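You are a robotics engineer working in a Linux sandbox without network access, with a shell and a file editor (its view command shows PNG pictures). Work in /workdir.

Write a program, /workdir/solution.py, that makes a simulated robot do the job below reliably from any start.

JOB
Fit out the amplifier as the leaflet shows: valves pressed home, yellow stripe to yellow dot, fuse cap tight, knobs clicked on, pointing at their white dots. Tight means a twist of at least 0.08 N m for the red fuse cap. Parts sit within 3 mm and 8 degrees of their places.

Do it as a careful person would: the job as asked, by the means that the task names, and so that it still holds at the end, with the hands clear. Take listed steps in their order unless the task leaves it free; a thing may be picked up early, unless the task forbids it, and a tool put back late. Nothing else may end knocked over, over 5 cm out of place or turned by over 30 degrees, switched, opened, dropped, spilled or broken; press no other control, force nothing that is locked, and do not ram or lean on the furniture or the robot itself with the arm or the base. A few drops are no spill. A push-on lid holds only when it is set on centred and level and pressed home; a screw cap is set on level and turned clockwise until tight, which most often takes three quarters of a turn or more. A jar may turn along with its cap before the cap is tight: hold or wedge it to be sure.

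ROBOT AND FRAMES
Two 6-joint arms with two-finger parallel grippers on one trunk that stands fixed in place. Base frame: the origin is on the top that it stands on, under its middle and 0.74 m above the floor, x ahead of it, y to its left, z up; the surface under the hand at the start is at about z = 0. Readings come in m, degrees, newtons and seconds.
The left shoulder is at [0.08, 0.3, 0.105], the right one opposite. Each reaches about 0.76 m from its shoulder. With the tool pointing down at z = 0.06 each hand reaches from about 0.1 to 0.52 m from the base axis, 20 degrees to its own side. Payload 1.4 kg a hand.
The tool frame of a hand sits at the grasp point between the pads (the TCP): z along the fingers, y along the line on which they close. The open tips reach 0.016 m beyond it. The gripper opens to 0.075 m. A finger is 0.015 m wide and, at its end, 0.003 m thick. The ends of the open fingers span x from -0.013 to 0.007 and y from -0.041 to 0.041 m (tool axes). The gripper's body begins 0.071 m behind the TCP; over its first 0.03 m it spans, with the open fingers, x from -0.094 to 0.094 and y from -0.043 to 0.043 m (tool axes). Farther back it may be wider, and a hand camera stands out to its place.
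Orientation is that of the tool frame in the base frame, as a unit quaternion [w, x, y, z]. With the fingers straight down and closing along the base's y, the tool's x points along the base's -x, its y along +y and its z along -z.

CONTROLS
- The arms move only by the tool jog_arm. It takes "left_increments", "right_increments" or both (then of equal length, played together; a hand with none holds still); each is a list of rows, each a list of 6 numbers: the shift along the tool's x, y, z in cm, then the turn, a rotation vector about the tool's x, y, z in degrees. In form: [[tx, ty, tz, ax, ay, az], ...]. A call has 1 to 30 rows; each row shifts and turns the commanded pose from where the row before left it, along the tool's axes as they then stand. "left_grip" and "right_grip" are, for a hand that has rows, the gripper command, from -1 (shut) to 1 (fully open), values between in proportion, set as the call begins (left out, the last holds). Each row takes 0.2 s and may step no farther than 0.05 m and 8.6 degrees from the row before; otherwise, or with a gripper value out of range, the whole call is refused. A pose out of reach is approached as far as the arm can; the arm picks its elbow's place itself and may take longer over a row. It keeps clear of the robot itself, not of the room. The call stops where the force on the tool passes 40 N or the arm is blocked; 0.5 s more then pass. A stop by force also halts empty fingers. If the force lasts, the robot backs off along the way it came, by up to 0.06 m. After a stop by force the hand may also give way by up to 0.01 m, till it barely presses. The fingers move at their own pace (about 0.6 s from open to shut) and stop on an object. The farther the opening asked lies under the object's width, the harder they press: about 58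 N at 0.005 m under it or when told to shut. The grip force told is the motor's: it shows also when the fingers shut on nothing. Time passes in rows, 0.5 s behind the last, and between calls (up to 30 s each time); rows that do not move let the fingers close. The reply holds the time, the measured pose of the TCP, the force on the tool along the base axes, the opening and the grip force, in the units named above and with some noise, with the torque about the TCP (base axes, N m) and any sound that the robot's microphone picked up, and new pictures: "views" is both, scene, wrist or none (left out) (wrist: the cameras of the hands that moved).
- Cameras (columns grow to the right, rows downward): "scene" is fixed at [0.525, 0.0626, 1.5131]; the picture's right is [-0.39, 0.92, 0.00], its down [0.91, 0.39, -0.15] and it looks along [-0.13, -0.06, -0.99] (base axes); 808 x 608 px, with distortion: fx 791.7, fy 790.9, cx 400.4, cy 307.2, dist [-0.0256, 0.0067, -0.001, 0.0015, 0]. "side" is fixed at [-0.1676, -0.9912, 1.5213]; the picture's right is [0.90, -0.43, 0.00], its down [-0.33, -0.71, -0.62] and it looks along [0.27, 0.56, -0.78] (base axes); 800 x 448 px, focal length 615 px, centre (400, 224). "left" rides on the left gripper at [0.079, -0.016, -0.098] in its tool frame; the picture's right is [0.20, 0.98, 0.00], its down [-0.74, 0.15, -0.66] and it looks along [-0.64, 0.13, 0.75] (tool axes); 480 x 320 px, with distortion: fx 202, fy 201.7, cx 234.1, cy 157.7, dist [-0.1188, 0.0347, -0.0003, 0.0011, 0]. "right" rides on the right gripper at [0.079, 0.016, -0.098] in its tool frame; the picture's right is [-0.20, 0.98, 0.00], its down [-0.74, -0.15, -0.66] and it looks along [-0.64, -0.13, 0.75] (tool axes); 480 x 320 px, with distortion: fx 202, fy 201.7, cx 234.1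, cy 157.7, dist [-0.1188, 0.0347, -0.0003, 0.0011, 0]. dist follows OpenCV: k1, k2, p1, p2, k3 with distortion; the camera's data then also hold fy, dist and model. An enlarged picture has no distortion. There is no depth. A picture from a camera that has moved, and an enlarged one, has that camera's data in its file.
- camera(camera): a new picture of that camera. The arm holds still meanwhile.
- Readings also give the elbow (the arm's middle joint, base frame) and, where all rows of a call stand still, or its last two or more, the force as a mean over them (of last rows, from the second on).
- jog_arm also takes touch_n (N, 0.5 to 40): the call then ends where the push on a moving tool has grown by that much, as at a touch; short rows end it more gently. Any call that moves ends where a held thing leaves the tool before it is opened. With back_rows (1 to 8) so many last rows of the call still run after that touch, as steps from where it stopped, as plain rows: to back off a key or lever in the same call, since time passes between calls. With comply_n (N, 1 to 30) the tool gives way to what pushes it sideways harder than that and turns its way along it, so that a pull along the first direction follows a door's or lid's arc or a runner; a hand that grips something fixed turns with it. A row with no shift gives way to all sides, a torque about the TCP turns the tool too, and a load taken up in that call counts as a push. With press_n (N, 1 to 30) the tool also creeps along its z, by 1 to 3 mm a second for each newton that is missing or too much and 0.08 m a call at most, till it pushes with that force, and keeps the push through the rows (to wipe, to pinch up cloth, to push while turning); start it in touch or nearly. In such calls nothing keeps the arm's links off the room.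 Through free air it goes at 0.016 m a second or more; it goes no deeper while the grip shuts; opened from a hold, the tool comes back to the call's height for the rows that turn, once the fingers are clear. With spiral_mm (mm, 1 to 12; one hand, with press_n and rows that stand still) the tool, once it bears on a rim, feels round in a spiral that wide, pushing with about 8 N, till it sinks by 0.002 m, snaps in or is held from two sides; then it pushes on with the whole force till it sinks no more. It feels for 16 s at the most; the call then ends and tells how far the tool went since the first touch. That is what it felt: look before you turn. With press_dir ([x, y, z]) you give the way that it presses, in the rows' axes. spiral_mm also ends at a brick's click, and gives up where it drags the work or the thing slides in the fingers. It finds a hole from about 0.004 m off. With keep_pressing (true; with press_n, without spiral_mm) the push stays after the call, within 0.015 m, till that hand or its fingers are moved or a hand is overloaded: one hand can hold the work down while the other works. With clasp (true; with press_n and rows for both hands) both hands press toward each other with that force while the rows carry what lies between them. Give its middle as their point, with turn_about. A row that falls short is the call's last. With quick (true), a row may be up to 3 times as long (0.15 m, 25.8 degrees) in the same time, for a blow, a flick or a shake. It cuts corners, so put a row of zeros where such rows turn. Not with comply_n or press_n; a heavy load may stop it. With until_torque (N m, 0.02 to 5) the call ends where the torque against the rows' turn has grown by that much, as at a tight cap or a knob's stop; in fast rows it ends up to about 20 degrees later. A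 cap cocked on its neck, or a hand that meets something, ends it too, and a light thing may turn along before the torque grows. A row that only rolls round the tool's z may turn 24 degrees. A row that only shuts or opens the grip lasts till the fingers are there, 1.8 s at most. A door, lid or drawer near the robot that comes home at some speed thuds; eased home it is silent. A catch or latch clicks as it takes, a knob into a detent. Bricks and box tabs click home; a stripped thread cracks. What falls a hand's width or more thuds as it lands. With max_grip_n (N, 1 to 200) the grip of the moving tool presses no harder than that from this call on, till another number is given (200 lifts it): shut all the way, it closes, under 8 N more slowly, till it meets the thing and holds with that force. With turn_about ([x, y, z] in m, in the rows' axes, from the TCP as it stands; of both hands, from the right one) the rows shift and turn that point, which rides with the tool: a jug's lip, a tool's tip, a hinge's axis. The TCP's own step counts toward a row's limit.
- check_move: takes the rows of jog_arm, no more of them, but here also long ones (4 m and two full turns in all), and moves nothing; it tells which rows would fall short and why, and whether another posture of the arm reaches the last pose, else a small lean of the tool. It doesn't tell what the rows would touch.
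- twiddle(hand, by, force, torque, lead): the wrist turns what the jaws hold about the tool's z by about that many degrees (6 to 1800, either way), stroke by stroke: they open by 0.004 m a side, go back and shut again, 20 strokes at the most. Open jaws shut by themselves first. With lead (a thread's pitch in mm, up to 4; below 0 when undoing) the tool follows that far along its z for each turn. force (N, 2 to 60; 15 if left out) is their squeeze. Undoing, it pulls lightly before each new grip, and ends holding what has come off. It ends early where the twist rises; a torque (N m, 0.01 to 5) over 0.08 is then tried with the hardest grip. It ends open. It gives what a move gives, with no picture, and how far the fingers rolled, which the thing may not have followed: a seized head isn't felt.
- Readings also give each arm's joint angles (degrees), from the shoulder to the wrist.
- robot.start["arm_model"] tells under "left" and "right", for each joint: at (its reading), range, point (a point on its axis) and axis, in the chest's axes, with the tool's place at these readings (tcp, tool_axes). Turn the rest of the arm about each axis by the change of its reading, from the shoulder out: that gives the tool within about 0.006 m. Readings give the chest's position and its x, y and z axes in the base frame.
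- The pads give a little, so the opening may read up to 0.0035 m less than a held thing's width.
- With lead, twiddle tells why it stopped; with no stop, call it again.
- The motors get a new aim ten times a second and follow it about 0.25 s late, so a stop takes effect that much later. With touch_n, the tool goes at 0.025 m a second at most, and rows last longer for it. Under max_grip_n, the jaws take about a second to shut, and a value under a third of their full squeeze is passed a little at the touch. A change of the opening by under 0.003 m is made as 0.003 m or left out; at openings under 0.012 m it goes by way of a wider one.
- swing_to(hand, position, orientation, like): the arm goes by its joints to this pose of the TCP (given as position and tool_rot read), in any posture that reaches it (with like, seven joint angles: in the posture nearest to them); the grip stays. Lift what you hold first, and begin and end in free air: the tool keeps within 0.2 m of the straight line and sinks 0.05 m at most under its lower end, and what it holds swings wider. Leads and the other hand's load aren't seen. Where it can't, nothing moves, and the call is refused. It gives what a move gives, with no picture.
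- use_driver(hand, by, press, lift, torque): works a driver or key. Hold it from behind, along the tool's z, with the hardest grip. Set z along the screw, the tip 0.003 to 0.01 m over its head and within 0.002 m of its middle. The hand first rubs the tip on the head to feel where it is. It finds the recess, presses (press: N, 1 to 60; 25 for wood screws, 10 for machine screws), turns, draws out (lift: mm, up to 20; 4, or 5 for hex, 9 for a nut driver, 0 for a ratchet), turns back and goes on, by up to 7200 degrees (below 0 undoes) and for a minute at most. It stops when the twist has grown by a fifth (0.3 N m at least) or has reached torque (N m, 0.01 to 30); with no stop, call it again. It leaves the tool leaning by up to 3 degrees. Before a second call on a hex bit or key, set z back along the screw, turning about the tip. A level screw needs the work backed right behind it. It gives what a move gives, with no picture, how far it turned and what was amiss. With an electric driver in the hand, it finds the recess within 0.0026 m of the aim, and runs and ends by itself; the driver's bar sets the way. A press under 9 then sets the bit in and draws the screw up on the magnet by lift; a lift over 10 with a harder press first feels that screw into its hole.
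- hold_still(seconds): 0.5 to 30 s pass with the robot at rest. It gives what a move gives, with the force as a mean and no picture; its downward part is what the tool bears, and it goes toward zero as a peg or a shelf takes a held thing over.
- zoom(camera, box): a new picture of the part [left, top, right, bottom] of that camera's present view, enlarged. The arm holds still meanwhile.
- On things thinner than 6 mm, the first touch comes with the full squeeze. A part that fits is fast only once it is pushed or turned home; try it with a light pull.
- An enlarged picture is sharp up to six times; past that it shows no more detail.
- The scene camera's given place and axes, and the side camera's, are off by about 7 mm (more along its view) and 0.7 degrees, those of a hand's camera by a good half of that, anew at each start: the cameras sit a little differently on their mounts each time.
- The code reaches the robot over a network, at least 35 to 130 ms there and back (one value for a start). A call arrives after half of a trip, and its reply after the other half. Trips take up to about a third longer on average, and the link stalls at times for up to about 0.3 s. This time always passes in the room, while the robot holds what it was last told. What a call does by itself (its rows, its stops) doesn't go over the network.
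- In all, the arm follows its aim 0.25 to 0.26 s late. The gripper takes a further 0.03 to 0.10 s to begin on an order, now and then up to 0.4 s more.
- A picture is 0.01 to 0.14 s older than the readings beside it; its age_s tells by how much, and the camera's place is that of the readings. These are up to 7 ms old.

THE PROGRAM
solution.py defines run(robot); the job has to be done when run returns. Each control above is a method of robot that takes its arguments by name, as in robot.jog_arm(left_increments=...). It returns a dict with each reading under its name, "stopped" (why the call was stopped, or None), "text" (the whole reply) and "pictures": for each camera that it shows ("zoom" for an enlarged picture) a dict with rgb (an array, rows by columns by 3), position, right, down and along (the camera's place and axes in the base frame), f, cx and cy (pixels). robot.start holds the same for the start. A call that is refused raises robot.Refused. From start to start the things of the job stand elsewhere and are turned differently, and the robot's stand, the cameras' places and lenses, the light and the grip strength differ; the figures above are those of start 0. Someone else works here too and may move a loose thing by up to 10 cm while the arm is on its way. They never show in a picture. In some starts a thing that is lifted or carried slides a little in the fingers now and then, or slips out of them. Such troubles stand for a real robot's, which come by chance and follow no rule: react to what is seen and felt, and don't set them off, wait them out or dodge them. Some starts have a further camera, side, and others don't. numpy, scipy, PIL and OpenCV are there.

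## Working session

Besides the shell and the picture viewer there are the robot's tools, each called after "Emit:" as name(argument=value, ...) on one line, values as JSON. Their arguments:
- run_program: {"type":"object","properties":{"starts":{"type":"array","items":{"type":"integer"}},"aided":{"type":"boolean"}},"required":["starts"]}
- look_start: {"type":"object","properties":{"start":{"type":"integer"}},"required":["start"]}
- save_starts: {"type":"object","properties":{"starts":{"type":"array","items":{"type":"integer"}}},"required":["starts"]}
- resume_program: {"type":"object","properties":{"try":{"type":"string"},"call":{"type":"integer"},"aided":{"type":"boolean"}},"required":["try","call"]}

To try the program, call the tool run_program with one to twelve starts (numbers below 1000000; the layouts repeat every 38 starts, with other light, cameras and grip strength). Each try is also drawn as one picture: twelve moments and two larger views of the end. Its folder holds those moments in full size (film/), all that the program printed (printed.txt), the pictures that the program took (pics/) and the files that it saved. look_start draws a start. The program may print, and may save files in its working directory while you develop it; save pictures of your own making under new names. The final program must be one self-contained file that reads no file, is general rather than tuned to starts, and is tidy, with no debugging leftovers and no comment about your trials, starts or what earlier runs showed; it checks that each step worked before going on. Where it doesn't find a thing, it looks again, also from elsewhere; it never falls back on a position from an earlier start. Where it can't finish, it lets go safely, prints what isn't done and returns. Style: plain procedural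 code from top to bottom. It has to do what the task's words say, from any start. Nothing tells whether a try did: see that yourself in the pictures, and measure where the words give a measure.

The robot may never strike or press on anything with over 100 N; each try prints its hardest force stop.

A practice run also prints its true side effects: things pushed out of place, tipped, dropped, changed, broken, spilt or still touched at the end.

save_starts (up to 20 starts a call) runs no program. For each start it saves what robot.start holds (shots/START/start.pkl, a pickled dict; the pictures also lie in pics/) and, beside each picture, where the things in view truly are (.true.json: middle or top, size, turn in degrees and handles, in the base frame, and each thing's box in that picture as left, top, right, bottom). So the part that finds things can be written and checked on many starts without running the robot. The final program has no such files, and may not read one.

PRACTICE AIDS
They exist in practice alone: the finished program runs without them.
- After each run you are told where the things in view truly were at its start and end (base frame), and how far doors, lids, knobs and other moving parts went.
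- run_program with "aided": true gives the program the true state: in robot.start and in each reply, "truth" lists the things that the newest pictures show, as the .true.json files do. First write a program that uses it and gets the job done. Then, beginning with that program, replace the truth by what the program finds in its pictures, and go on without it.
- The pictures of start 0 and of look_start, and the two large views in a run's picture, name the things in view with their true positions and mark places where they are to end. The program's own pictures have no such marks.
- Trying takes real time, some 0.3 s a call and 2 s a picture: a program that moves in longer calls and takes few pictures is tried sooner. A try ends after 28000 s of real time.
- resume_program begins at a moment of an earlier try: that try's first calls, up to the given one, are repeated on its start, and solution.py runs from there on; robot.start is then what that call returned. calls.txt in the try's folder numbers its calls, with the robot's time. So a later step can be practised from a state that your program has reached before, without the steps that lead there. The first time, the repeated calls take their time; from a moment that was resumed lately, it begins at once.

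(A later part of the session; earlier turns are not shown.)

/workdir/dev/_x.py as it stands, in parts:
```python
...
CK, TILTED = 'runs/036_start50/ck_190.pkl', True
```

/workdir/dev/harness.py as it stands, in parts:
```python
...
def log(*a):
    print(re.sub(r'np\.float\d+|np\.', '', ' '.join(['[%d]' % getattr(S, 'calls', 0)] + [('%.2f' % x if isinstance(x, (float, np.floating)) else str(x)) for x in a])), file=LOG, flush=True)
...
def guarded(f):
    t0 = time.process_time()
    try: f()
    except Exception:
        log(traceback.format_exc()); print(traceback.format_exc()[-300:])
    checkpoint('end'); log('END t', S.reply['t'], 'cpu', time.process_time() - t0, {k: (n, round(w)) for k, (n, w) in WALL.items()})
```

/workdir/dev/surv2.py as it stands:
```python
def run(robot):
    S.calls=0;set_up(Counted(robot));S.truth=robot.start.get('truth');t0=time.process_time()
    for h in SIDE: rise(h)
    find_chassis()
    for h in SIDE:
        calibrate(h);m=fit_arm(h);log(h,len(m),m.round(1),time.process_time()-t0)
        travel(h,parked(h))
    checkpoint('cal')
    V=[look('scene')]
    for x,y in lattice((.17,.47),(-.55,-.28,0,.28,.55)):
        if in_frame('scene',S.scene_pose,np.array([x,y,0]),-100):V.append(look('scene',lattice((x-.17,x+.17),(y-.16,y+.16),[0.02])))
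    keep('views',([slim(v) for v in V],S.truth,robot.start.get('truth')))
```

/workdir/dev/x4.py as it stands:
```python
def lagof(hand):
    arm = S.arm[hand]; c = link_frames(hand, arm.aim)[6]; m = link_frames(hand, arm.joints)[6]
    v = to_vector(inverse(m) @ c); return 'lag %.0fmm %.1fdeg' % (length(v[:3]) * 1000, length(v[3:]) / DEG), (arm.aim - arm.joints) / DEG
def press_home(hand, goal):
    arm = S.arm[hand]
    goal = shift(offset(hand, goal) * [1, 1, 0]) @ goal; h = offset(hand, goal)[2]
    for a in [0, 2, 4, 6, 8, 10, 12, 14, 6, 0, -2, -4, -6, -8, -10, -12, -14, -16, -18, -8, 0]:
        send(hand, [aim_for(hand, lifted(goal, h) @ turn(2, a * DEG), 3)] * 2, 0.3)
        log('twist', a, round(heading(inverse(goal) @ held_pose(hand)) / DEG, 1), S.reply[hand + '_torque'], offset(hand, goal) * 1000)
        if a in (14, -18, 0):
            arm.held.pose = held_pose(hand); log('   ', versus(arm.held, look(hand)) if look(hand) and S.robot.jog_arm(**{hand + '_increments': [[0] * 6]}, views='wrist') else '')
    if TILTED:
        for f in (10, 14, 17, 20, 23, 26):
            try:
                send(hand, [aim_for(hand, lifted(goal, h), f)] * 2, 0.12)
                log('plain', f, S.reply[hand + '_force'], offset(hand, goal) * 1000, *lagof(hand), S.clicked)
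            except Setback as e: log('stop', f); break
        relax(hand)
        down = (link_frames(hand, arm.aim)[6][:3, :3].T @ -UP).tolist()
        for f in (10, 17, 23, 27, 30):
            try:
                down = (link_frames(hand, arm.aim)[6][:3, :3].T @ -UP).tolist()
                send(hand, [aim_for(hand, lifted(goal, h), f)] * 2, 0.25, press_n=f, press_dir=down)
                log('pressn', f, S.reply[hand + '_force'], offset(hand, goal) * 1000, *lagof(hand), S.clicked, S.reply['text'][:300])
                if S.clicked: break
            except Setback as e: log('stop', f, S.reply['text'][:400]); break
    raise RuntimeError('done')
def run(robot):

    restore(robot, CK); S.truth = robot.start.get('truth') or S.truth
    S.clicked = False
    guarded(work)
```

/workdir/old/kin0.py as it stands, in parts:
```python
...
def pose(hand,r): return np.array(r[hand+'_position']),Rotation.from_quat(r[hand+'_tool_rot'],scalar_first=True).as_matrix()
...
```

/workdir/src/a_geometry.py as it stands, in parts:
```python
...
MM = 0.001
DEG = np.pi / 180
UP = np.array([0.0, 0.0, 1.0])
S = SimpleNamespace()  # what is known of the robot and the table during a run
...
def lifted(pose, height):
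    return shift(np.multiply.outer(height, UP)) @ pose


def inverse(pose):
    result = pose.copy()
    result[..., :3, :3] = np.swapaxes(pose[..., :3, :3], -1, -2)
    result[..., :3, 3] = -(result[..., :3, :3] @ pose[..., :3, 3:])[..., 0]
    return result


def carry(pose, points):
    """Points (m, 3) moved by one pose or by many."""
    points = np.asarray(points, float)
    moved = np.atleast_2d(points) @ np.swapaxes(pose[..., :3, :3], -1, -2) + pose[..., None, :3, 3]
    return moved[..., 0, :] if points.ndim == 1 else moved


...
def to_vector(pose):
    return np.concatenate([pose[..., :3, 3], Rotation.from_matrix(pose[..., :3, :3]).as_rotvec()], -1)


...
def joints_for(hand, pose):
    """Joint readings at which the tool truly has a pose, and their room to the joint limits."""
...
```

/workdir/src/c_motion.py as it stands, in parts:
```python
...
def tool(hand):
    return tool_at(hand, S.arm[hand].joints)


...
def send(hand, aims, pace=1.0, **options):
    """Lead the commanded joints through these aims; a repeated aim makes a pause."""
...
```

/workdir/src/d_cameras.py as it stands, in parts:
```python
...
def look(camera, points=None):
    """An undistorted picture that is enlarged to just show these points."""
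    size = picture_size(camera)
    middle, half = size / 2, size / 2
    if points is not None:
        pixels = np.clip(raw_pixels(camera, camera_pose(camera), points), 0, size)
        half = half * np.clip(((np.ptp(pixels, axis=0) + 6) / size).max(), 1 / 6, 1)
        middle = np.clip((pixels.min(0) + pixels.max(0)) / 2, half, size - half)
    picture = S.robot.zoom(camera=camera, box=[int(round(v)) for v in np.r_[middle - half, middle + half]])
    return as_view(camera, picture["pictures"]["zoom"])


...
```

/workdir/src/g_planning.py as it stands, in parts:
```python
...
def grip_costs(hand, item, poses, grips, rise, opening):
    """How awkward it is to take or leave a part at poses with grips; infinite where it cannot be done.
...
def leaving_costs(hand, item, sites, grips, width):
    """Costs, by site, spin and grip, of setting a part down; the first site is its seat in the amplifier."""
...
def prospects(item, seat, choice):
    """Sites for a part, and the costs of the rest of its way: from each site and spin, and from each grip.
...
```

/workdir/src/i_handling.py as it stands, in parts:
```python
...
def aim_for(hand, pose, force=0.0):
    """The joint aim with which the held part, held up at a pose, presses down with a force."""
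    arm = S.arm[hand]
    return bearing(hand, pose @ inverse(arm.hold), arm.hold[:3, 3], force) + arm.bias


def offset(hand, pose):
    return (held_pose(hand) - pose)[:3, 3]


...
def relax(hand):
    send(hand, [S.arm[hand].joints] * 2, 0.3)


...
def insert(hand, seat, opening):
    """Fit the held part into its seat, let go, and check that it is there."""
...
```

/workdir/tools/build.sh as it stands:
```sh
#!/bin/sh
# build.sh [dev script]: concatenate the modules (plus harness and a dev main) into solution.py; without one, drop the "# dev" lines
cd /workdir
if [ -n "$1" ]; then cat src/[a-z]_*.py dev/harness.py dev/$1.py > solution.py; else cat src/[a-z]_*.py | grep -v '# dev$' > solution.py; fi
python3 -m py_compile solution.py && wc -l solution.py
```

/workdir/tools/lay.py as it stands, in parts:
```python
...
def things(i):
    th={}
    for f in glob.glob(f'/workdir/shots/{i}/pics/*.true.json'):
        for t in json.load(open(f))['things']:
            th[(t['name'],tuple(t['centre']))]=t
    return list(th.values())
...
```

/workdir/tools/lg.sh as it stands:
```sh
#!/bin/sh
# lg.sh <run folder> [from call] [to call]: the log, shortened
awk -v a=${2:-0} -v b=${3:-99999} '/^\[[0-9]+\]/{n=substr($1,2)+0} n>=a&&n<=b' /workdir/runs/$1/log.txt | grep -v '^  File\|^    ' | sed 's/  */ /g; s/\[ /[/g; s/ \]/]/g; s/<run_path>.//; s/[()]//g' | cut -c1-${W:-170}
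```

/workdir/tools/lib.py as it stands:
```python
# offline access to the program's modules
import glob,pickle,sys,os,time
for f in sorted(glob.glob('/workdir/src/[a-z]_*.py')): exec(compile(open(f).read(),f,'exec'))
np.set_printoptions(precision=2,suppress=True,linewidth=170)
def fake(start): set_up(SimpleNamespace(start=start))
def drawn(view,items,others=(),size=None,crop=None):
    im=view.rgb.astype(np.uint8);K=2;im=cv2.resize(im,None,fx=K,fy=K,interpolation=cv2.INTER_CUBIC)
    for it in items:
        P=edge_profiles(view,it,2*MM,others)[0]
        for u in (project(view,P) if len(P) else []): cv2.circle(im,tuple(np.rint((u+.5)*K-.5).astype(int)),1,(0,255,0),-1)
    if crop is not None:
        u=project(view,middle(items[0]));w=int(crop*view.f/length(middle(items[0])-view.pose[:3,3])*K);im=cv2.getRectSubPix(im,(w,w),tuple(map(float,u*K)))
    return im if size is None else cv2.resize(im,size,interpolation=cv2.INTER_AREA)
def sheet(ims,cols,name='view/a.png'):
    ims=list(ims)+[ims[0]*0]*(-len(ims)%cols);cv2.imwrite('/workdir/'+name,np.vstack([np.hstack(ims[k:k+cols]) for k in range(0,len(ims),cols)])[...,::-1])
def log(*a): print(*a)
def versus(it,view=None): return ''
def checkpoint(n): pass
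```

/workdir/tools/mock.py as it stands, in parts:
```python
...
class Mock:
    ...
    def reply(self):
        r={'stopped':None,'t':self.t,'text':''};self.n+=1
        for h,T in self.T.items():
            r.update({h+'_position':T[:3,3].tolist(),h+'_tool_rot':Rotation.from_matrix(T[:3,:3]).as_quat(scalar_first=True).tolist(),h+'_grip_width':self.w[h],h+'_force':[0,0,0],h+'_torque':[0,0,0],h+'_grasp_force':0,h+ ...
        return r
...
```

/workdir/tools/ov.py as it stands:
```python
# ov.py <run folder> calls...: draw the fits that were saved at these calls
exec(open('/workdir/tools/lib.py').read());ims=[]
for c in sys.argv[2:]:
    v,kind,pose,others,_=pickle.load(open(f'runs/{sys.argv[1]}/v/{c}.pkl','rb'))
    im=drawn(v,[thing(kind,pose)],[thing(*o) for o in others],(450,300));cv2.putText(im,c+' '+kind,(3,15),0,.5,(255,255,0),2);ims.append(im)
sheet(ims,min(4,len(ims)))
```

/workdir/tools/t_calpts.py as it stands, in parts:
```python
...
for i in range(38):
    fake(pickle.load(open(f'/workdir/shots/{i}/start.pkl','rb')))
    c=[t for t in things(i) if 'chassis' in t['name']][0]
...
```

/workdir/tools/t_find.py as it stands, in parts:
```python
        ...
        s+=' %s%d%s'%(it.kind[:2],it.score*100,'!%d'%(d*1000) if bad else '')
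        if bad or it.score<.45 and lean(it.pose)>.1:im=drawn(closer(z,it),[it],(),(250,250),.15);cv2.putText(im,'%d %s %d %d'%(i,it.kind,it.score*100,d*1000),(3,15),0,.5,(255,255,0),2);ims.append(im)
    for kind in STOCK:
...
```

Emit:
resume_program(try="036_start50", call=190, aided=true)

```text
start 50: the program ran to its end; ended at 447 s after 75 calls; force stops 0; side effects: va tall1 is still touched; picture: runs/037_start50/film.png
truly, at the start (base frame, m): amplifier chassis middle [0.476, 0.043, 0.052], turned -173.0 degrees; screening can middle [0.231, -0.066, 0.04], turned -78.0 degrees; screening can middle [0.166, -0.077, 0.04], turned 171.0 degrees; cartridge fuse middle [0.447, -0.311, 0.02], turned -75.0 degrees; tall valve middle [0.188, 0.298, 0.015], turned 72.0 degrees; tall valve middle [0.36, 0.219, 0.057], turned -90.0 degrees; tall valve middle [0.491, 0.387, 0.015], turned -70.0 degrees; tall valve middle [0.539, 0.297, 0.015], turned -95.0 degrees; fat valve middle [0.43, 0.219, 0.062], turned -90.0 degrees; short valve middle [0.29, 0.219, 0.041], turned -90.0 degrees; short valve middle [0.404, -0.152, 0.016], turned 86.0 degrees; red fuse cap middle [0.225, -0.256, 0.013], turned 13.0 degrees; cream knob middle [0.28, -0.162, 0.009], turned 25.0 degrees; cream knob middle [0.33, -0.136, 0.009], turned -149.0 degrees; cream knob middle [0.256, -0.34, 0.009], turned 122.0 degrees; large valve block middle [0.36, 0.252, 0.009], turned -90.0 degrees
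truly, at the end (base frame, m): amplifier chassis middle [0.476, 0.043, 0.052], turned -173.0 degrees; screening can middle [0.231, -0.066, 0.04], turned -78.0 degrees; screening can middle [0.166, -0.077, 0.04], turned 171.0 degrees; tall valve middle [0.188, 0.298, 0.015], turned 72.0 degrees; tall valve middle [0.601, 0.05, 0.108], turned -169.0 degrees; tall valve middle [0.491, 0.387, 0.015], turned -70.0 degrees; tall valve middle [0.539, 0.297, 0.015], turned -95.0 degrees; fat valve middle [0.43, 0.219, 0.062], turned -90.0 degrees; short valve middle [0.29, 0.219, 0.041], turned -90.0 degrees; short valve middle [0.404, -0.152, 0.016], turned 86.0 degrees; red fuse cap middle [0.225, -0.256, 0.013], turned 13.0 degrees; cream knob middle [0.28, -0.162, 0.009], turned 25.0 degrees; cream knob middle [0.33, -0.136, 0.009], turned -149.0 degrees; cream knob middle [0.256, -0.34, 0.009], turned 122.0 degrees; large valve block middle [0.36, 0.252, 0.009], turned -90.0 degrees; leaflet middle [0.631, -0.323, 0.133], turned -88.0 degrees
own
    insert(route.hand, pose, route.width + 8 * MM)
    ~~~~~~^^^^^^^^^^^^^^^^^^^^^^^^^^^^^^^^^^^^^^^^
  File "solution.py", line 2001, in insert
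    press_home(hand, goal)
    ~~~~~~~~~~^^^^^^^^^^^^
  File "solution.py", line 2332, in press_home
    raise RuntimeError('done')
RuntimeError: done
```

```bash
cd /workdir; grep -v "resync\|tap \|File\|^    " runs/037_start50/log.txt | cut -c1-520 | head -50
```

```text
[190] put tall [620.   49.9  66. ] lean 0 tilt 43
[193] hold 0.69 0.71 apart 1.6  moved [-3.5  1.   3. ] [-0.6 -3.1  0.4] w 27.5 | err [ 2.  -0.3  0.3] lean 1/3 spin -2
[193]   spin exact ((1.0), (0.46), -4)
[200]   felt [ 0.1 -0.  -1.6] [0.1, -0.4, 4.1]
[200]   change [-0.8  0.4  1.1] -0.42
[221]   sink 5 9 [-0.1  1.8  4.2] [0.6, -1.1, 7.8] 
[222] twist 0 0.10 [-0.03, -0.05, 0.04] [ 1.2 -0.3  5.8]
[225]     | err [ 1.7  1.5 -0.2] lean 0/3 spin -6
[226] twist 2 1.70 [0.0, -0.01, -0.02] [ 0.8 -0.8  6. ]
[227] twist 4 3.70 [-0.02, -0.02, 0.01] [ 0.7 -0.9  5.7]
[228] twist 6 5.50 [-0.03, -0.03, -0.03] [ 0.9 -1.   5.7]
[229] twist 8 6.80 [-0.02, 0.0, -0.13] [ 1.  -0.7  5.6]
[230] twist 10 7.10 [0.04, -0.08, -0.43] [ 0.8 -1.5  5.8]
[231] twist 12 8.40 [0.04, -0.13, -0.55] [ 1.  -1.5  5.8]
[232] twist 14 10.20 [0.01, -0.16, -0.59] [ 1.5 -1.4  5.5]
[235]     | err [ 1.5 -0.2 -0.5] lean 1/3 spin -3
[236] twist 6 6.40 [0.01, 0.02, 0.03] [1.7 0.1 5.7]
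[237] twist 0 0.70 [0.01, -0.01, 0.01] [ 1.7 -0.3  5.5]
[240]     | err [ 3.   0.6 -0.5] lean 1/3 spin -3
[241] twist -2 -1.90 [0.0, 0.07, 0.02] [ 1.  -1.9  6.2]
[242] twist -4 -3.70 [0.01, -0.03, 0.03] [ 1.4 -0.9  5.8]
[243] twist -6 -5.50 [0.04, 0.0, 0.04] [ 1.4 -1.2  5.8]
[244] twist -8 -7.40 [-0.04, -0.01, 0.02] [ 2.  -1.1  5.9]
[245] twist -10 -9.60 [0.02, 0.03, 0.02] [ 1.8 -1.4  6. ]
[246] twist -12 -11.50 [0.0, -0.08, 0.12] [ 0.3 -1.5  5.4]
[247] twist -14 -13.40 [-0.14, -0.39, 0.33] [ 5.2 -3.4 26.4]
[248] twist -16 -14.90 [-0.05, -0.16, 0.21] [-5.5  0.7 -7.8]
[249] twist -18 -17.00 [-0.08, -0.17, 0.18] [-2.5 -0.7  1.3]
[252]     | err [ 0.8  0.1 -4.7] lean 1/1 spin -3
[253] twist -8 -8.30 [-0.01, -0.03, 0.01] [ 1.6 -1.6  7. ]
[254] twist 0 -0.10 [-0.02, -0.01, 0.0] [ 0.6 -0.5  5.5]
[257]     | err [ 2.3 -0.3 -0.5] lean 1/2 spin -3
[258] plain 10 [-0.5, 0.7, 9.8] [-0.5  1.1  2.9] lag 76mm 13.8deg [-0.2  4.7  1.4  7.6  0.9 -0.1] False
[259] plain 14 [0.7, 0.0, 14.4] [-2.7  1.3  0.7] lag 103mm 18.7deg [-0.1  5.8  3.4  9.5  1.1  0.1] False
[260]   !! jog_arm stopped in row 6 (left hand): the arm was blocked; the commanded pose is now the measured one None
[261] stop 17
[263] pressn 10 [-2.3, 0.8, 12.9] [-1.4 -0.8  1.4] lag 74mm 13.9deg [ 0.1  5.2 -0.   8.7  0.7  0.2] False t: 443.4
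left_position: [0.5998, 0.0542, 0.1044]
left_tool_rot: [0.321, 0.3, 0.891, -0.113]
left_force: [-2.3, 0.8, 12.9]
left_torque: [0.04, 0.02, 0.01]
left_grip_width: 0.0272
left_grasp_force: 45.6
left_joint angles: [22.5, 52.7, 0.0, 39.0, 49.5, 80.1, -11.2]
left_elbow: [0.2719, 0.2119, 0.2651]

[264]   !! jog_arm stopped in row 7 (left hand): the arm was blocked; the commanded pose is now the measured one None
[265] stop 17 t: 446.6
left_position: [0.6012, 0.0525, 0.1072]
left_tool_rot: [0.325, 0.301, 0.889, -0.118]
```

```bash
cd /workdir && python3 - <<'E'
s=open('dev/x4.py').read()
a=s.index('    for a in [0, 2');b=s.index("    raise RuntimeError")
s=s[:a]+'''    def go(name, forces, pace, **k):
        try:
            send(hand, [aim_for(hand, lifted(goal, h), f) for f in forces], pace, **k)
            log(name, forces, S.reply[hand + '_force'], offset(hand, goal) * 1000, *lagof(hand), S.clicked)
            return True
        except Setback as e: log('stop', name, forces, S.clicked, offset(hand, goal) * 1000)
    for f in (10, 14, 15, 16, 17, 20, 23, 26, 30):
        if not go('slowquick', [f, f], .25, quick=True): break
    relax(hand)
    for f in (20, 25, 30):
        go('pre', [10, 10], .25)
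        go('fast', [f, f, 10, 10], 1.0)
        relax(hand)
    for f in (20, 25, 30, 35):
        go('pre', [10, 10], .25)
        go('quick', [f, f, 10, 10], 2.9, quick=True)
        relax(hand)
        log('relaxed', offset(hand, goal) * 1000)
'''+s[b:].replace("raise RuntimeError('done')","raise SystemExit").replace('guarded(work)','try: guarded(work)\n    except SystemExit: pass')
open('dev/x5.py','w').write(s)
E
cp dev/x5.py dev/_x.py; echo "CK, TILTED = 'runs/036_start50/ck_190.pkl', True" >> dev/_x.py; tools/build.sh _x
```

```text
2337 solution.py
```

Emit:
resume_program(try="036_start50", call=190, aided=true)

```text
start 50: the program ran to its end; ended at 415 s after 57 calls; force stops 0; side effects: va tall1 is still touched; picture: runs/038_start50/film.png
truly, at the start (base frame, m): amplifier chassis middle [0.476, 0.043, 0.052], turned -173.0 degrees; screening can middle [0.231, -0.066, 0.04], turned -78.0 degrees; screening can middle [0.166, -0.077, 0.04], turned 171.0 degrees; cartridge fuse middle [0.447, -0.311, 0.02], turned -75.0 degrees; tall valve middle [0.188, 0.298, 0.015], turned 72.0 degrees; tall valve middle [0.36, 0.219, 0.057], turned -90.0 degrees; tall valve middle [0.491, 0.387, 0.015], turned -70.0 degrees; tall valve middle [0.539, 0.297, 0.015], turned -95.0 degrees; fat valve middle [0.43, 0.219, 0.062], turned -90.0 degrees; short valve middle [0.29, 0.219, 0.041], turned -90.0 degrees; short valve middle [0.404, -0.152, 0.016], turned 86.0 degrees; red fuse cap middle [0.225, -0.256, 0.013], turned 13.0 degrees; cream knob middle [0.28, -0.162, 0.009], turned 25.0 degrees; cream knob middle [0.33, -0.136, 0.009], turned -149.0 degrees; cream knob middle [0.256, -0.34, 0.009], turned 122.0 degrees; large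 valve block middle [0.36, 0.252, 0.009], turned -90.0 degrees
truly, at the end (base frame, m): amplifier chassis middle [0.476, 0.043, 0.052], turned -173.0 degrees; screening can middle [0.231, -0.066, 0.04], turned -78.0 degrees; screening can middle [0.166, -0.077, 0.04], turned 171.0 degrees; tall valve middle [0.188, 0.298, 0.015], turned 72.0 degrees; tall valve middle [0.6, 0.05, 0.105], turned -167.0 degrees; tall valve middle [0.491, 0.387, 0.015], turned -70.0 degrees; tall valve middle [0.539, 0.297, 0.015], turned -95.0 degrees; fat valve middle [0.43, 0.219, 0.062], turned -90.0 degrees; short valve middle [0.29, 0.219, 0.041], turned -90.0 degrees; short valve middle [0.404, -0.152, 0.016], turned 86.0 degrees; red fuse cap middle [0.225, -0.256, 0.013], turned 13.0 degrees; cream knob middle [0.28, -0.162, 0.009], turned 25.0 degrees; cream knob middle [0.33, -0.136, 0.009], turned -149.0 degrees; cream knob middle [0.256, -0.34, 0.009], turned 122.0 degrees; large valve block middle [0.36, 0.252, 0.009], turned -90.0 degrees; leaflet middle [0.631, -0.323, 0.133], turned -88.0 degrees
```

```bash
cd /workdir && grep -v "resync\|tap \|File\|^    " runs/038_start50/log.txt | cut -c1-170 | sed 's/; the commanded pose is now the measured one//' | tail -n +6 | head -50
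```

```text
[218]   sink 9 8 [-1.4 -1.5  5. ] [-0.6, 0.7, 6.4] 
[219]   sink 5 9 [-1.5 -1.2  4.4] [0.0, -0.5, 8.7] 
[220] slowquick [10, 10] [-1.1, 0.8, 8.3] [-0.9 -0.5  2.8] lag 74mm 13.3deg [0.2 3.4 3.3 6.6 0.4 0.3] False
[221] slowquick [14, 14] [0.4, 0.5, 13.0] [-2.5  0.8  0.8] lag 102mm 18.8deg [0.2 5.4 3.6 9.8 0.7 0.5] False
[222]   !! jog_arm stopped in row 2 (left hand): the arm was blocked None
[223] stop slowquick [15, 15] False [ 1.7 -0.6  5.3]
[225] pre [10, 10] [0.9, 0.1, 8.6] [0.1 1.6 2.3] lag 74mm 13.7deg [0.  4.1 1.7 7.9 0.3 0.2] False
[226] fast [20, 20, 10, 10] [-1.3, 0.3, 7.1] [-0.2  1.2 -1.7] lag 71mm 13.1deg [0.  3.2 2.8 7.1 0.6 0. ] True
[228] pre [10, 10] [0.7, -0.8, 8.8] [-0.6  1.  -1.6] lag 70mm 13.3deg [0.  3.9 1.4 8.  0.6 0. ] True
[229] fast [25, 25, 10, 10] [1.3, 0.0, 8.6] [-0.7  1.  -1.6] lag 70mm 13.3deg [ 0.1  3.9  1.5  8.   0.6 -0.1] True
[231] pre [10, 10] [0.8, -0.9, 8.7] [-0.4  1.  -1.8] lag 70mm 13.2deg [0.1 3.5 2.1 7.5 0.4 0.1] True
[232]   !! jog_arm stopped in row 7 (left hand): the arm was blocked None
[233] stop fast [30, 30, 10, 10] True [2.  0.3 1.3]
[235] pre [10, 10] [0.8, -0.1, 8.8] [-0.3  1.8 -1.7] lag 70mm 13.0deg [-0.1  3.1  3.   6.8  0.8 -0.1] True
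[236] quick [20, 20, 10, 10] [4.0, -0.8, 9.4] [-0.2  1.8 -1.2] lag 71mm 13.0deg [-0.1  3.   3.4  6.6  0.7 -0.1] True
[237] relaxed [1.6 0.2 1. ]
[238] pre [10, 10] [-1.0, 1.0, 8.3] [-0.2  1.7 -2.1] lag 70mm 12.9deg [-0.   2.8  3.5  6.5  0.7 -0.1] True
[239] quick [25, 25, 10, 10] [0.9, -1.3, 8.3] [-0.4  1.5 -2.1] lag 70mm 13.1deg [-0.1  3.4  2.3  7.4  0.8 -0.2] True
[240] relaxed [1.6 0.8 1.3]
[241] pre [10, 10] [0.3, -0.5, 8.5] [-0.6  1.2 -1.9] lag 70mm 13.0deg [ 0.   3.1  2.9  6.9  0.6 -0.1] True
[242] quick [30, 30, 10, 10] [-0.1, 0.3, 7.9] [-0.9  1.5 -2.2] lag 70mm 12.7deg [ 0.   2.7  3.7  6.2  0.5 -0.1] True
[243] relaxed [ 1.  -0.1  0.9]
[244] pre [10, 10] [-1.0, 1.1, 6.4] [-0.7  2.3 -2. ] lag 70mm 13.1deg [-0.   3.6  2.1  7.4  0.6 -0.3] True
[245]   !! jog_arm stopped in row 4 (left hand): the arm was blocked None
[246] stop quick [35, 35, 10, 10] True [ 0.5 -0.4  1. ]
[247] relaxed [0.8 0.1 0.7]
```

```bash
cd /workdir
python3 - <<'E'
s=open('dev/x4.py').read()
s=s.replace("[0, 2, 4, 6, 8, 10, 12, 14, 6, 0, -2, -4, -6, -8, -10, -12, -14, -16, -18, -8, 0]","[0, -3, -6, -9, -12, -15, -5, 5, 11, 14, 17, 20, 23, 26, 10, -5, -15, 3]").replace("if a in (14, -18, 0)","if a in (-15, 26, 0, 3)").replace("raise RuntimeError('done')","raise SystemExit").replace('guarded(work)','try: guarded(work)\n    except SystemExit: pass')
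open('dev/_x.py','w').write(s+"CK, TILTED = 'runs/036_start56/ck_298.pkl', False\n")
E
tools/build.sh _x; cat tools/hist.py; grep -c SLID runs/036*/log.txt | tr '\n' ' '
```

```text
2339 solution.py
# hist.py <run folder> [name part]: when the true places of things changed
import pickle,glob,re
exec(open('/workdir/tools/lib.py').read())
last={};want=sys.argv[2] if len(sys.argv)>2 else ''
for f in sorted(glob.glob(f'runs/{sys.argv[1]}/v/*.pkl'),key=lambda f:int(re.findall(r'\d+',f)[-1])):
    T=pickle.load(open(f,'rb'))[4]
    for t in T or []:
        if want not in t['name']: continue
        k=t['name'];c=np.array(t['centre']);seen=last.setdefault(k,[])
        if not any(length(c-p)<.003 and abs(t['tilt']-q)<4 for p,q in seen):
            seen.append((c,t['tilt']));print(re.findall(r'\d+',f)[-1],k,np.round(c*1000).astype(int),round(t['tilt']),round(t['yaw']))
runs/036_start50/log.txt:0 runs/036_start51/log.txt:0 runs/036_start52/log.txt:0 runs/036_start53/log.txt:0 runs/036_start54/log.txt:0 runs/036_start55/log.txt:0 runs/036_start56/log.txt:0 runs/036_start57/log.txt:0 runs/036_start58/log.txt:0 runs/036_start59/log.txt:1 runs/036_start60/log.txt:0 runs/036_start61/log.txt:0 
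```

Emit:
resume_program(try="036_start56", call=298, aided=true)

```text
start 56: the program ran to its end; ended at 547 s after 50 calls; force stops 0; side effects: va tall0 is still touched; picture: runs/039_start56/film.png
truly, at the start (base frame, m): amplifier chassis middle [0.361, 0.133, 0.052], turned 180.0 degrees; screening can middle [0.134, -0.122, 0.04], turned -120.0 degrees; screening can middle [0.459, -0.247, 0.04], turned -144.0 degrees; cartridge fuse middle [0.411, -0.093, 0.02], turned -98.0 degrees; tall valve middle [0.255, 0.451, 0.015], turned 42.0 degrees; tall valve middle [0.36, 0.319, 0.057], turned -90.0 degrees; tall valve middle [0.36, 0.385, 0.057], turned -90.0 degrees; tall valve middle [0.463, 0.465, 0.015], turned 50.0 degrees; fat valve middle [0.529, 0.371, 0.021], turned -1.0 degrees; short valve middle [0.304, 0.276, 0.016], turned -56.0 degrees; short valve middle [0.477, -0.057, 0.016], turned 35.0 degrees; red fuse cap middle [0.381, -0.181, 0.013], turned -177.0 degrees; cream knob middle [0.291, -0.094, 0.009], turned 99.0 degrees; cream knob middle [0.273, -0.031, 0.009], turned -122.0 degrees; cream knob middle [0.215, -0.038, 0.009], turned -37.0 degrees; large valve block middle [0.36, 0.352, 0.009], turned -90.0 degrees
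truly, at the end (base frame, m): amplifier chassis middle [0.361, 0.133, 0.052], turned 180.0 degrees; screening can middle [0.134, -0.122, 0.04], turned -120.0 degrees; screening can middle [0.459, -0.247, 0.04], turned -144.0 degrees; cartridge fuse middle [0.411, -0.093, 0.02], turned -98.0 degrees; tall valve middle [0.369, 0.126, 0.111], turned 179.0 degrees; tall valve middle [0.485, 0.125, 0.105], turned -179.0 degrees; tall valve middle [0.427, 0.125, 0.105], turned -179.0 degrees; tall valve middle [0.296, -0.225, 0.015], turned 159.0 degrees; fat valve middle [0.529, 0.371, 0.021], turned -1.0 degrees; short valve middle [0.304, 0.276, 0.016], turned -56.0 degrees; short valve middle [0.477, -0.057, 0.016], turned 35.0 degrees; red fuse cap middle [0.381, -0.181, 0.013], turned -177.0 degrees; cream knob middle [0.291, -0.094, 0.009], turned 99.0 degrees; cream knob middle [0.273, -0.031, 0.009], turned -122.0 degrees; cream knob middle [0.215, -0.038, 0.009], turned -37.0 degrees; small valve block middle [0.416, -0.061, 0.009], turned -98.0 degrees
```

```bash
cd /workdir && grep -v "resync\|tap \|File\|^    " runs/039_start56/log.txt | cut -c1-120 | tail -n +5 | head -50
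```

```text
[304]   change [ 0.  0. -0.] -0.86
[314]   sink 9 8 [0.1 0.1 6. ] [1.2, -0.2, 6.5] 
[315]   sink 5 9 [-0.1  0.1  4.8] [0.3, -0.3, 9.1] 
[316] twist 0 0.10 [0.03, -0.03, 0.0] [-0.3 -0.1  5.6]
[319]     | err [-1.5  0.5  0.6] lean 0/1 spin 6
[320] twist -3 -2.50 [-0.01, -0.03, 0.05] [-0.3 -0.2  5.5]
[321] twist -6 -4.70 [-0.02, -0.08, 0.16] [-0.5 -0.2  5.6]
[322] twist -9 -6.50 [-0.06, -0.15, 0.29] [-0.7 -0.7  5.6]
[323] twist -12 -7.70 [-0.11, -0.43, 0.59] [-1.8 -0.6  5.4]
[324] twist -15 -10.80 [0.02, 0.09, 0.5] [-2.  -0.4  5.6]
[327]     | err [-1.   0.6 -0.4] lean 1/1 spin 3
[328] twist -5 -5.10 [0.02, -0.01, -0.01] [-1.4 -0.2  5.7]
[329] twist 5 4.30 [0.04, -0.01, -0.01] [-1.1  0.4  5.6]
[330] twist 11 10.70 [0.0, 0.0, -0.04] [-1.2 -0.2  5.5]
[331] twist 14 13.40 [0.04, 0.08, -0.11] [-1.  -0.1  5.5]
[332] twist 17 15.60 [0.02, 0.14, -0.14] [-0.5  0.3  5.6]
[333] twist 20 16.90 [-0.02, 0.32, -0.48] [-0.3  0.5  5.5]
[334] twist 23 17.40 [0.0, 0.12, -0.83] [-0.1  0.9  5.5]
[335] twist 26 19.90 [0.06, -0.11, -0.9] [0.  0.8 5.4]
[338]     | err [-0.4  1.3 -0.6] lean 0/0 spin 7
[339] twist 10 10.80 [0.01, -0.03, 0.0] [-0.9 -0.3  5.5]
[340] twist -5 -4.20 [0.0, -0.09, 0.07] [-1.2 -0.6  5.6]
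[341] twist -15 -10.70 [-0.01, 0.08, 0.61] [-2.2 -0.9  5.7]
[344]     | err [-1.1  0.1 -0.3] lean 1/0 spin 3
[345] twist 3 2.50 [0.0, 0.05, 0.02] [-1.   0.3  5.4]
[348]     | err [-0.1  0.9 -0.6] lean 0/0 spin 4
```

```bash
cd /workdir && export OMP_NUM_THREADS=1 OPENBLAS_NUM_THREADS=1; cat > /tmp/a.py <<'E'
exec(open('/workdir/tools/lib.py').read())
def load(p): vars(S).update(pickle.load(open('/workdir/runs/'+p,'rb')))
for p in ('036_start50/ck_271.pkl','036_start54/ck_'+sys.argv[1]+'.pkl'):
    load(p);hand='left';arm=S.arm[hand];r=arm.route;it=r.item;g=inverse(arm.hold)
    print(p,it.mark,len(S.shunned),r.tries,'dgrip',to_vector(inverse(r.grip)@g)*np.repeat([1000,57.3],3))
    for gg in (r.grip,g):
        j,room=joints_for(hand,r.seat@gg);print(j/DEG,room/DEG,grip_costs(hand,it,r.seat,gg[None],.02,r.width+.008))
    sites,rem,_,_=prospects(it,r.seat,2);L=leaving_costs(hand,it,sites,g,r.width)
    print(len(sites),L.min(1),rem.min(1))
    print('tool',tool(hand)[:3,3],arm.joints/DEG, 'item',it.pose[:3,3], carry(g,7*MM*UP), g[:3,2])
E
ls runs/036_start54/ck_* | tr '\n' ' ' | sed 's/runs.036_start54.//g'; python3 /tmp/a.py 353; W=170 tools/lg.sh 036_start54 250 353 | grep -v resync
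```

```text
ck_148.pkl ck_164.pkl ck_183.pkl ck_195.pkl ck_206.pkl ck_225.pkl ck_250.pkl ck_303.pkl ck_318.pkl ck_327.pkl ck_353.pkl ck_363.pkl ck_372.pkl ck_381.pkl ck_385.pkl ck_69.pkl 036_start50/ck_271.pkl exact 1 0 dgrip [ 0.68 -0.6   0.54 -0.1   2.37  0.25]
[-24.83  47.6  -46.11  45.59   1.67  -0.78] 18.124395325146587 [0.17]
[-24.93  52.26 -55.76  52.95   1.79  -0.64] 8.483581590742324 [inf]
36 [ inf  inf 0.22 0.22 0.22 0.22  inf  inf  inf  inf  inf  inf  inf  inf  inf  inf  inf  inf  inf  inf  inf  inf  inf  inf  inf  inf  inf  inf  inf  inf  inf  inf  inf
  inf  inf  inf] [ 0.    6.87  5.67  5.67  5.67  5.67 11.46  9.58  9.83 10.39 10.08 10.73  8.98  7.54 11.62 11.54 11.61 12.06  9.37  7.96 11.47 11.08  9.9   9.39 11.8  11.23 10.21 10.73
  9.73 10.27  7.83 10.13  7.54 11.54 11.54  8.38]
tool [0.37 0.22 0.11] [ -8.04 -18.99  43.38  26.04 -15.09  16.66] item [0.37 0.22 0.04] [-0.    0.    0.06] [-0.34 -0.59 -0.74]
036_start54/ck_353.pkl rough 0 0 dgrip [-1.66  0.34  0.06 -0.19 -1.44  0.58]
[-67.12  -2.24  42.21   0.91  72.44 -34.21] 15.555142967317998 [inf]
[-67.44  -2.09  43.31  -2.92  73.67 -31.28] 14.33081935925082 [inf]
36 [inf inf inf inf inf inf inf inf inf inf inf inf inf inf inf inf inf inf inf inf inf inf inf inf inf inf inf inf inf inf inf inf inf inf inf inf] [ 0.    3.14  3.14  3.14  3.14  3.14 11.29  8.18  7.45 11.3   7.37  7.95  9.61  7.72 11.3  11.62  8.71  7.38  7.93  7.36 11.3  11.3   8.35  8.92 11.29  8.35  8.29 11.3
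  8.36 10.29  7.43  7.57 11.3  11.3   8.9   8.92]
tool [0.39 0.46 0.04] [ 30.13  43.32 -21.03  80.55  -8.89 -18.38] item [0.35 0.4  0.04] [ 0.   -0.    0.07] [ 0.   -0.98 -0.18]
[250] seated 0.71 [0.5 0.4 0.3 0. 0. 0.] False | err [-1.2 0.5 0.3] lean 0/1 spin 0
[250] === leg tall left cost 9.4 at [60.4 36.2 1.6] lean 91 exact tilt 120 h 50 open 43 t 406
[253] reach tall left 0.73 [0.5 1.1 0.8] | err [2.3 -0.2 1.6] lean 92/92
[267] !! jog_arm stopped in row 3 left hand: the held thing left the tool; the commanded pose is now the measured one None
[268] SETBACK the left arm stopped: stopped in row 3 left hand: the held thing left the tool; the commanded pose is now the measured one
[269] LOST tall
[297] scan scene ta70 missing []
[303] inspect tall 2 [0.66] 0.66 exact 0.86, 0.11, 16 | err [2.1 -0.7 1.7] lean 91/92
[303] === leg tall left cost 9.4 at [60.8 36.4 1.7] lean 91 exact tilt 120 h 50 open 43 t 463
[306] reach tall left 0.72 [0.5 2.4 -0.1] | err [2.6 1.7 1.7] lean 92/92
[318] hold 0.75 0.75 apart 0.1 moved [0. -0.6 0.1] [-0. -0.1 -0.3] w 26.8 | err [2.7 1.7 2.] lean 92/92
[318] spin rough 0.46, 0.14, 25
[318] put tall [202.7 360.6 17.1] lean 92 tilt 120
[320] hold 0.75 0.75 apart 0.1 moved [0.1 -0.6 0.] [-0.1 -0.1 -0.3] w 26.8 | err [2.2 1.9 0.4] lean 92/92
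[320] spin rough 0.08, 0.16, 27
[324] sink 0 2.50 [-3. -1.4 0.1] [0.1, 0.3, 2.0] 
[334] inspect tall 2 [0.57] 0.57 exact 1.0, 0.35, 2 | err [2.1 2.4 -1.4] lean 92/92
[334] === leg tall left cost 7.7 at [37.7 43.9 1.7] lean 92 exact tilt 78 h 66 open 43 t 523
[340] reach tall left 0.76 [1.5 1.1 -0.5] | err [3.1 0.7 0.5] lean 90/92
[353] hold 0.77 0.77 apart 0.4 moved [1.6 -1.1 -1.4] [0.2 1.4 -0.6] w 27.1 | err [3. 0.8 1.7] lean 93/92
[353] spin rough 0.05, 0.29, 31
[353] SETBACK there is no place for the tall valve
```

```bash
cd /workdir && cat tools/lay.py; cat tools/surv.py; python3 -c "
import json,glob
t=json.load(open(glob.glob('shots/18/pics/*scene*.true.json')[0]));t=t if isinstance(t,list) else t[list(t)[0]]
for x in t[:4]+t[-6:]: print(x)"
```

```text
import json,glob,pickle,sys
import numpy as np, cv2
def things(i):
    th={}
    for f in glob.glob(f'/workdir/shots/{i}/pics/*.true.json'):
        for t in json.load(open(f))['things']:
            th[(t['name'],tuple(t['centre']))]=t
    return list(th.values())
if __name__=='__main__':
  tiles=[]
  for i in range(38):
    S=330
    im=np.full((300,480,3),255,np.uint8)
    P=lambda x,y:(int(240-y*S),int(260-x*S))
    for sy in(.3,-.3):
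        cv2.circle(im,P(.06,sy),10,(0,0,0),-1);cv2.circle(im,P(.06,sy),int(.5*S),(200,200,200),1)
    cv2.circle(im,P(0,0),8,(0,0,0),1)
    n=0
    for t in things(i):
        c=t['centre'];a=np.radians(t['yaw']);s=t['size'];nm=t['name']
        u=np.array([np.cos(a),np.sin(a)]);v=np.array([-u[1],u[0]])
        if 'chassis' in nm or 'block' in nm:
            pts=[np.array(c[:2])+u*s[0]/2*p+v*s[1]/2*q for p,q in((1,1),(1,-1),(-1,-1),(-1,1))]
            cv2.polylines(im,[np.array([P(*p) for p in pts])],True,(0,120,0) if 'chas' in nm else (0,120,200),1)
            if 'chas' in nm:
                cv2.line(im,P(*pts[0]),P(*pts[3]),(0,0,0),5)
        else:
            n+=1
            col={'tall':(0,0,0),'fat ':(0,100,180),'shor':(0,0,255),'scre':(150,150,150),'crea':(0,200,200),'red ':(255,0,255),'cart':(255,0,0)}.get(nm[:4],(0,255,0))
            if t['tilt']>30:
                cv2.line(im,P(*(np.array(c[:2])+v*s[2]/2)),P(*(np.array(c[:2])-v*s[2]/2)),col,4)
            else: cv2.circle(im,P(*c[:2]),max(2,int(s[0]/2*S)),col,-1)
    cv2.putText(im,f'{i} n={n}',(5,20),0,.6,(0,0,0),2);cv2.rectangle(im,(0,0),(479,299),(0,0,0),1)
    tiles.append(im)
  tiles+=[tiles[0]*0]*2
  for k in(0,20):
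    cv2.imwrite(f'view/lay{k}.png',np.vstack([np.hstack(tiles[k+r*4:k+r*4+4]) for r in range(5)]))
# load a survey made after calibration (dev/surv2.py); the truth is moved into the program's frame
def survey_data(i):
    d=glob.glob(f'/workdir/runs/024_start{i}/views.pkl')[-1][:-9]
    vars(S).update(pickle.load(open(d+'ck_cal.pkl','rb')));V,t1,t0=pickle.load(open(d+'views.pkl','rb'))
    T=[];S.ghosts=[];S.shunned=[];S.clicked=False
    for t in t0+t1:
        if not any(t['name']==u['name'] and length(np.subtract(t['centre'],u['centre']))<.01 for u in T):T.append(dict(t))
    c=[t for t in T if 'chassis' in t['name']][0];F=S.chassis.pose@inverse(shift([*c['centre'][:2],0])@turn(2,c['yaw']*DEG))
    for t in T:t['centre']=carry(F,np.array(t['centre']));t['yaw']+=heading(F)/DEG
    for v in V:v.rgb=v.rgb.astype(np.uint8);v.colours={};v.robot=robot_balls(v)
    return T,V
NAME={'tall':'tall v','fat':'fat v','short':'short v','can':'screen','knob':'knob','cap':'fuse cap','large block':'large','small block':'small','fuse':'cartr'}
def centre(it): return carry(it.pose,[0,0,(HEIGHT[it.kind]-.013*(it.kind in VALVES))/2])Traceback (most recent call last):
  File "<string>", line 4, in <module>
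    for x in t[:4]+t[-6:]: print(x)
             ~^^^^
TypeError: 'float' object is not subscriptable
```

```bash
cd /workdir && cat > tools/odd.py <<'E'
# crops of the valves that lie or lean near something
import sys;sys.path.insert(0,'/workdir/tools')
from lay import *
ims=[]
for i in range(38):
    T=things(i);P=pickle.load(open(f'/workdir/shots/{i}/start.pkl','rb'))['pictures']['scene']
    for t in T:
        if not t['name'].endswith('valve') or t['tilt']<8: continue
        c=np.array(t['centre']);near=[]
        for o in T:
            if o is t or o['centre']==t['centre']: continue
            a=np.radians(o['yaw']);d=c[:2]-o['centre'][:2];l=np.abs([d@[np.cos(a),np.sin(a)],d@[-np.sin(a),np.cos(a)]])-np.array(o['size'][:2])/2
            if 'leaflet' in o['name']: continue
            g=np.hypot(*np.maximum(l,0))
            if g<.03: near.append('%s%d'%(o['name'][:2],g*1000))
        for nm,p in(('P',(.06,.3)),('P',(.06,-.3)),('M',(0,0))):
            g=np.hypot(*(c[:2]-p))
            if g<.14: near.append('%s%d'%(nm,g*1000))
        if near or not 80<t['tilt']<101:
            d=c-P['position'];u=np.array([d@P['right'],d@P['down']])/(d@P['along'])*P['f']+[P['cx'],P['cy']];w=int(.2*P['f']/(d@P['along']))
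            im=cv2.resize(cv2.getRectSubPix(np.ascontiguousarray(P['rgb'][...,::-1]).astype(np.uint8),(w,w),tuple(map(float,u))),(225,225),interpolation=cv2.INTER_CUBIC)
            cv2.putText(im,'%d %s %d'%(i,t['name'][:2],t['tilt']),(3,15),0,.55,(0,255,255),2);cv2.putText(im,' '.join(near),(3,220),0,.5,(0,255,0),2);ims.append(im)
print(len(ims));ims+=[ims[0]*0]*(-len(ims)%8)
cv2.imwrite('/workdir/view/a.png',np.vstack([np.hstack(ims[k:k+8]) for k in range(0,len(ims),8)]))
E
python3 tools/odd.py
```

```text
13
```

View /workdir/view/a.png

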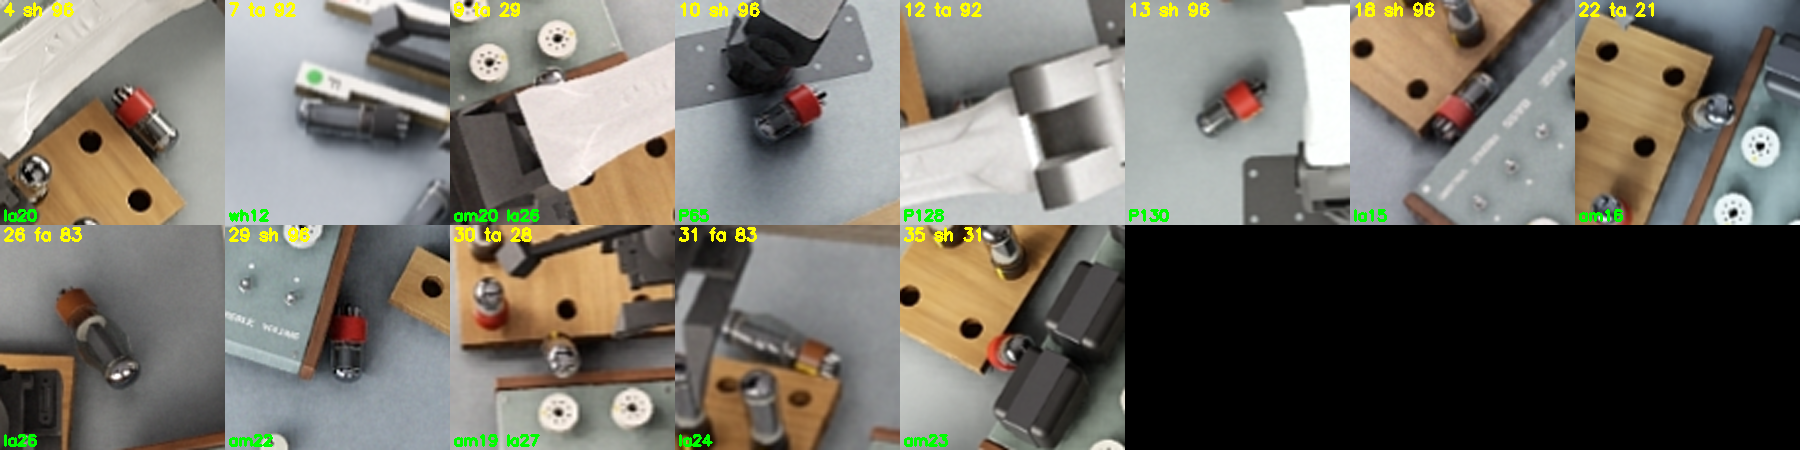

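```bash
cd /workdir && grep -n "inspect tall" runs/036_start60/log.txt | head -5 | cut -c1-170; python3 tools/hist.py 036_start60 "tall" | head -20; c=$(grep "inspect tall 4" runs/036_start60/log.txt | head -1 | sed 's/^\[\([0-9]*\)\].*/\1/'); ls runs/036_start60/pics | head -0; ls runs/036_start60/pics | awk -F_ -v c=$c '$1+0>c-12 && $1+0<=c+1' | tr '\n' ' '; python3 tools/ov.py 036_start60 $c 289 300
```

```text
3:[103] inspect tall 2 [(0.63)] 0.63 unseen ((0.0), (0.97), -126) | err [-0.8 -1.4  1.8] lean 93/92
4:[107] inspect tall 2 [(0.62)] 0.62 unseen ((0.48), (0.16), 96) | err [-0.2  1.   1.2] lean 92/92
5:[113] inspect tall 2 [(0.65), (0.32), (0.33)] 0.65 exact ((0.94), (0.52), 91) | err [-2.8 -0.3  0. ] lean 0/0 spin 1
7:[124] inspect tall 4 [(0.32)] 0.32 unseen ((0.02), (0.96), -141) | err [ 209.3 -121.7   -4. ] lean 85/92
40:[211] inspect tall 2 [(0.65)] 0.65 exact ((1.0), (0.61), -20) | err [-0.9  0.4  0.3] lean 91/92
103 tall valve [240 285  57] 0 -90
103 tall valve [354 170  51] 21 81
103 tall valve [293 366  15] 92 46
103 tall valve [514 338  15] 92 40
169 tall valve [240 285  77] 0 -90
171 tall valve [343 115 125] 2 -91
171 tall valve [346 170  53] 24 80
187 tall valve [343 114 105] 1 -91
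198 tall valve [512 337  34] 92 36
200 tall valve [486 347  36] 91 -156
211 tall valve [483 346  16] 92 -154
224 tall valve [482 345  34] 92 -153
227 tall valve [288 173  16] 92 91
227 tall valve [307 219  73] 1 178
239 tall valve [303 221  57] 0 178
251 tall valve [303 221  76] 0 178
253 tall valve [341  56 125] 1 -91
271 tall valve [343  56 105] 1 -90
287 tall valve [293 366  34] 92 45
289 tall valve [379 221  74] 3 91
113_zoom.json 113_zoom.png 115_zoom.json 115_zoom.png 116_zoom.json 116_zoom.png 117_zoom.json 117_zoom.png 119_zoom.json 119_zoom.png 120_zoom.json 120_zoom.png 121_zoom.json 121_zoom.png 122_zoom.json 122_zoom.png 124_zoom.json 124_zoom.png Traceback (most recent call last):
  File "/workdir/tools/ov.py", line 4, in <module>
    v,kind,pose,others,_=pickle.load(open(f'runs/{sys.argv[1]}/v/{c}.pkl','rb'))
                                     ~~~~^^^^^^^^^^^^^^^^^^^^^^^^^^^^^^^^^^^^^^
FileNotFoundError: [Errno 2] No such file or directory: 'runs/036_start60/v/300.pkl'
```

```bash
cd /workdir && export OMP_NUM_THREADS=1 OPENBLAS_NUM_THREADS=1; cat runs/036_start60/pics/113_zoom.json | head -c 600; echo; head -2 runs/036_start60/log.txt | cut -c1-200; sed -n 66,104p runs/036_start60/calls.txt | cut -c1-100 | awk '{printf "%s | ", $0}' | cut -c1-1500
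```

```text
{"position": [0.2108, -0.1222, 1.4911], "right": [0.8044, -0.594, 0.0], "down": [-0.5914, -0.8009, -0.094], "along": [0.0558, 0.0756, -0.9956], "f": 4428.0, "cx": 171.7, "cy": 1724.9, "age_s": 0.073}
[31]   resync left [ 0.  -0.5  0.8 -0.8  0.1  0.3] [-0.1 -0.6  0.5 -0.4  0.1  0.2]
[99] scan scene kn76 ca59 ca59 kn73 kn70 fu70 ca68 ta65 fa65 ta63 ta72 sh69 sh69 ta47 missing []
66 112.0 s jog_arm | 67 114.0 s jog_arm | 68 114.0 s zoom | 69 114.6 s zoom | 70 115.4 s zoom | 71 115.7 s zoom | 72 115.9 s zoom | 73 116.5 s zoom | 74 119.1 s zoom | 75 119.3 s zoom | 76 120.7 s zoom | 77 121.6 s zoom | 78 124.0 s zoom | 79 124.8 s zoom | 80 127.5 s zoom | 81 136.2 s zoom | 82 136.4 s zoom | 83 136.6 s zoom | 84 136.8 s zoom | 85 137.2 s zoom | 86 139.7 s zoom | 87 141.2 s zoom | 88 143.8 s zoom | 89 144.7 s zoom | 90 144.8 s zoom | 91 174.8 s zoom | 92 181.9 s zoom | 93 182.8 s zoom | 94 184.5 s zoom | 95 188.4 s zoom | 96 190.6 s zoom | 97 194.0 s zoom | 98 195.1 s zoom | 99 196.0 s zoom | 100 200.2 s jog_arm | 101 200.5 s zoom | 102 204.7 s jog_arm | 103 205.0 s zoom | 104 207.6 s jog_arm | 
```

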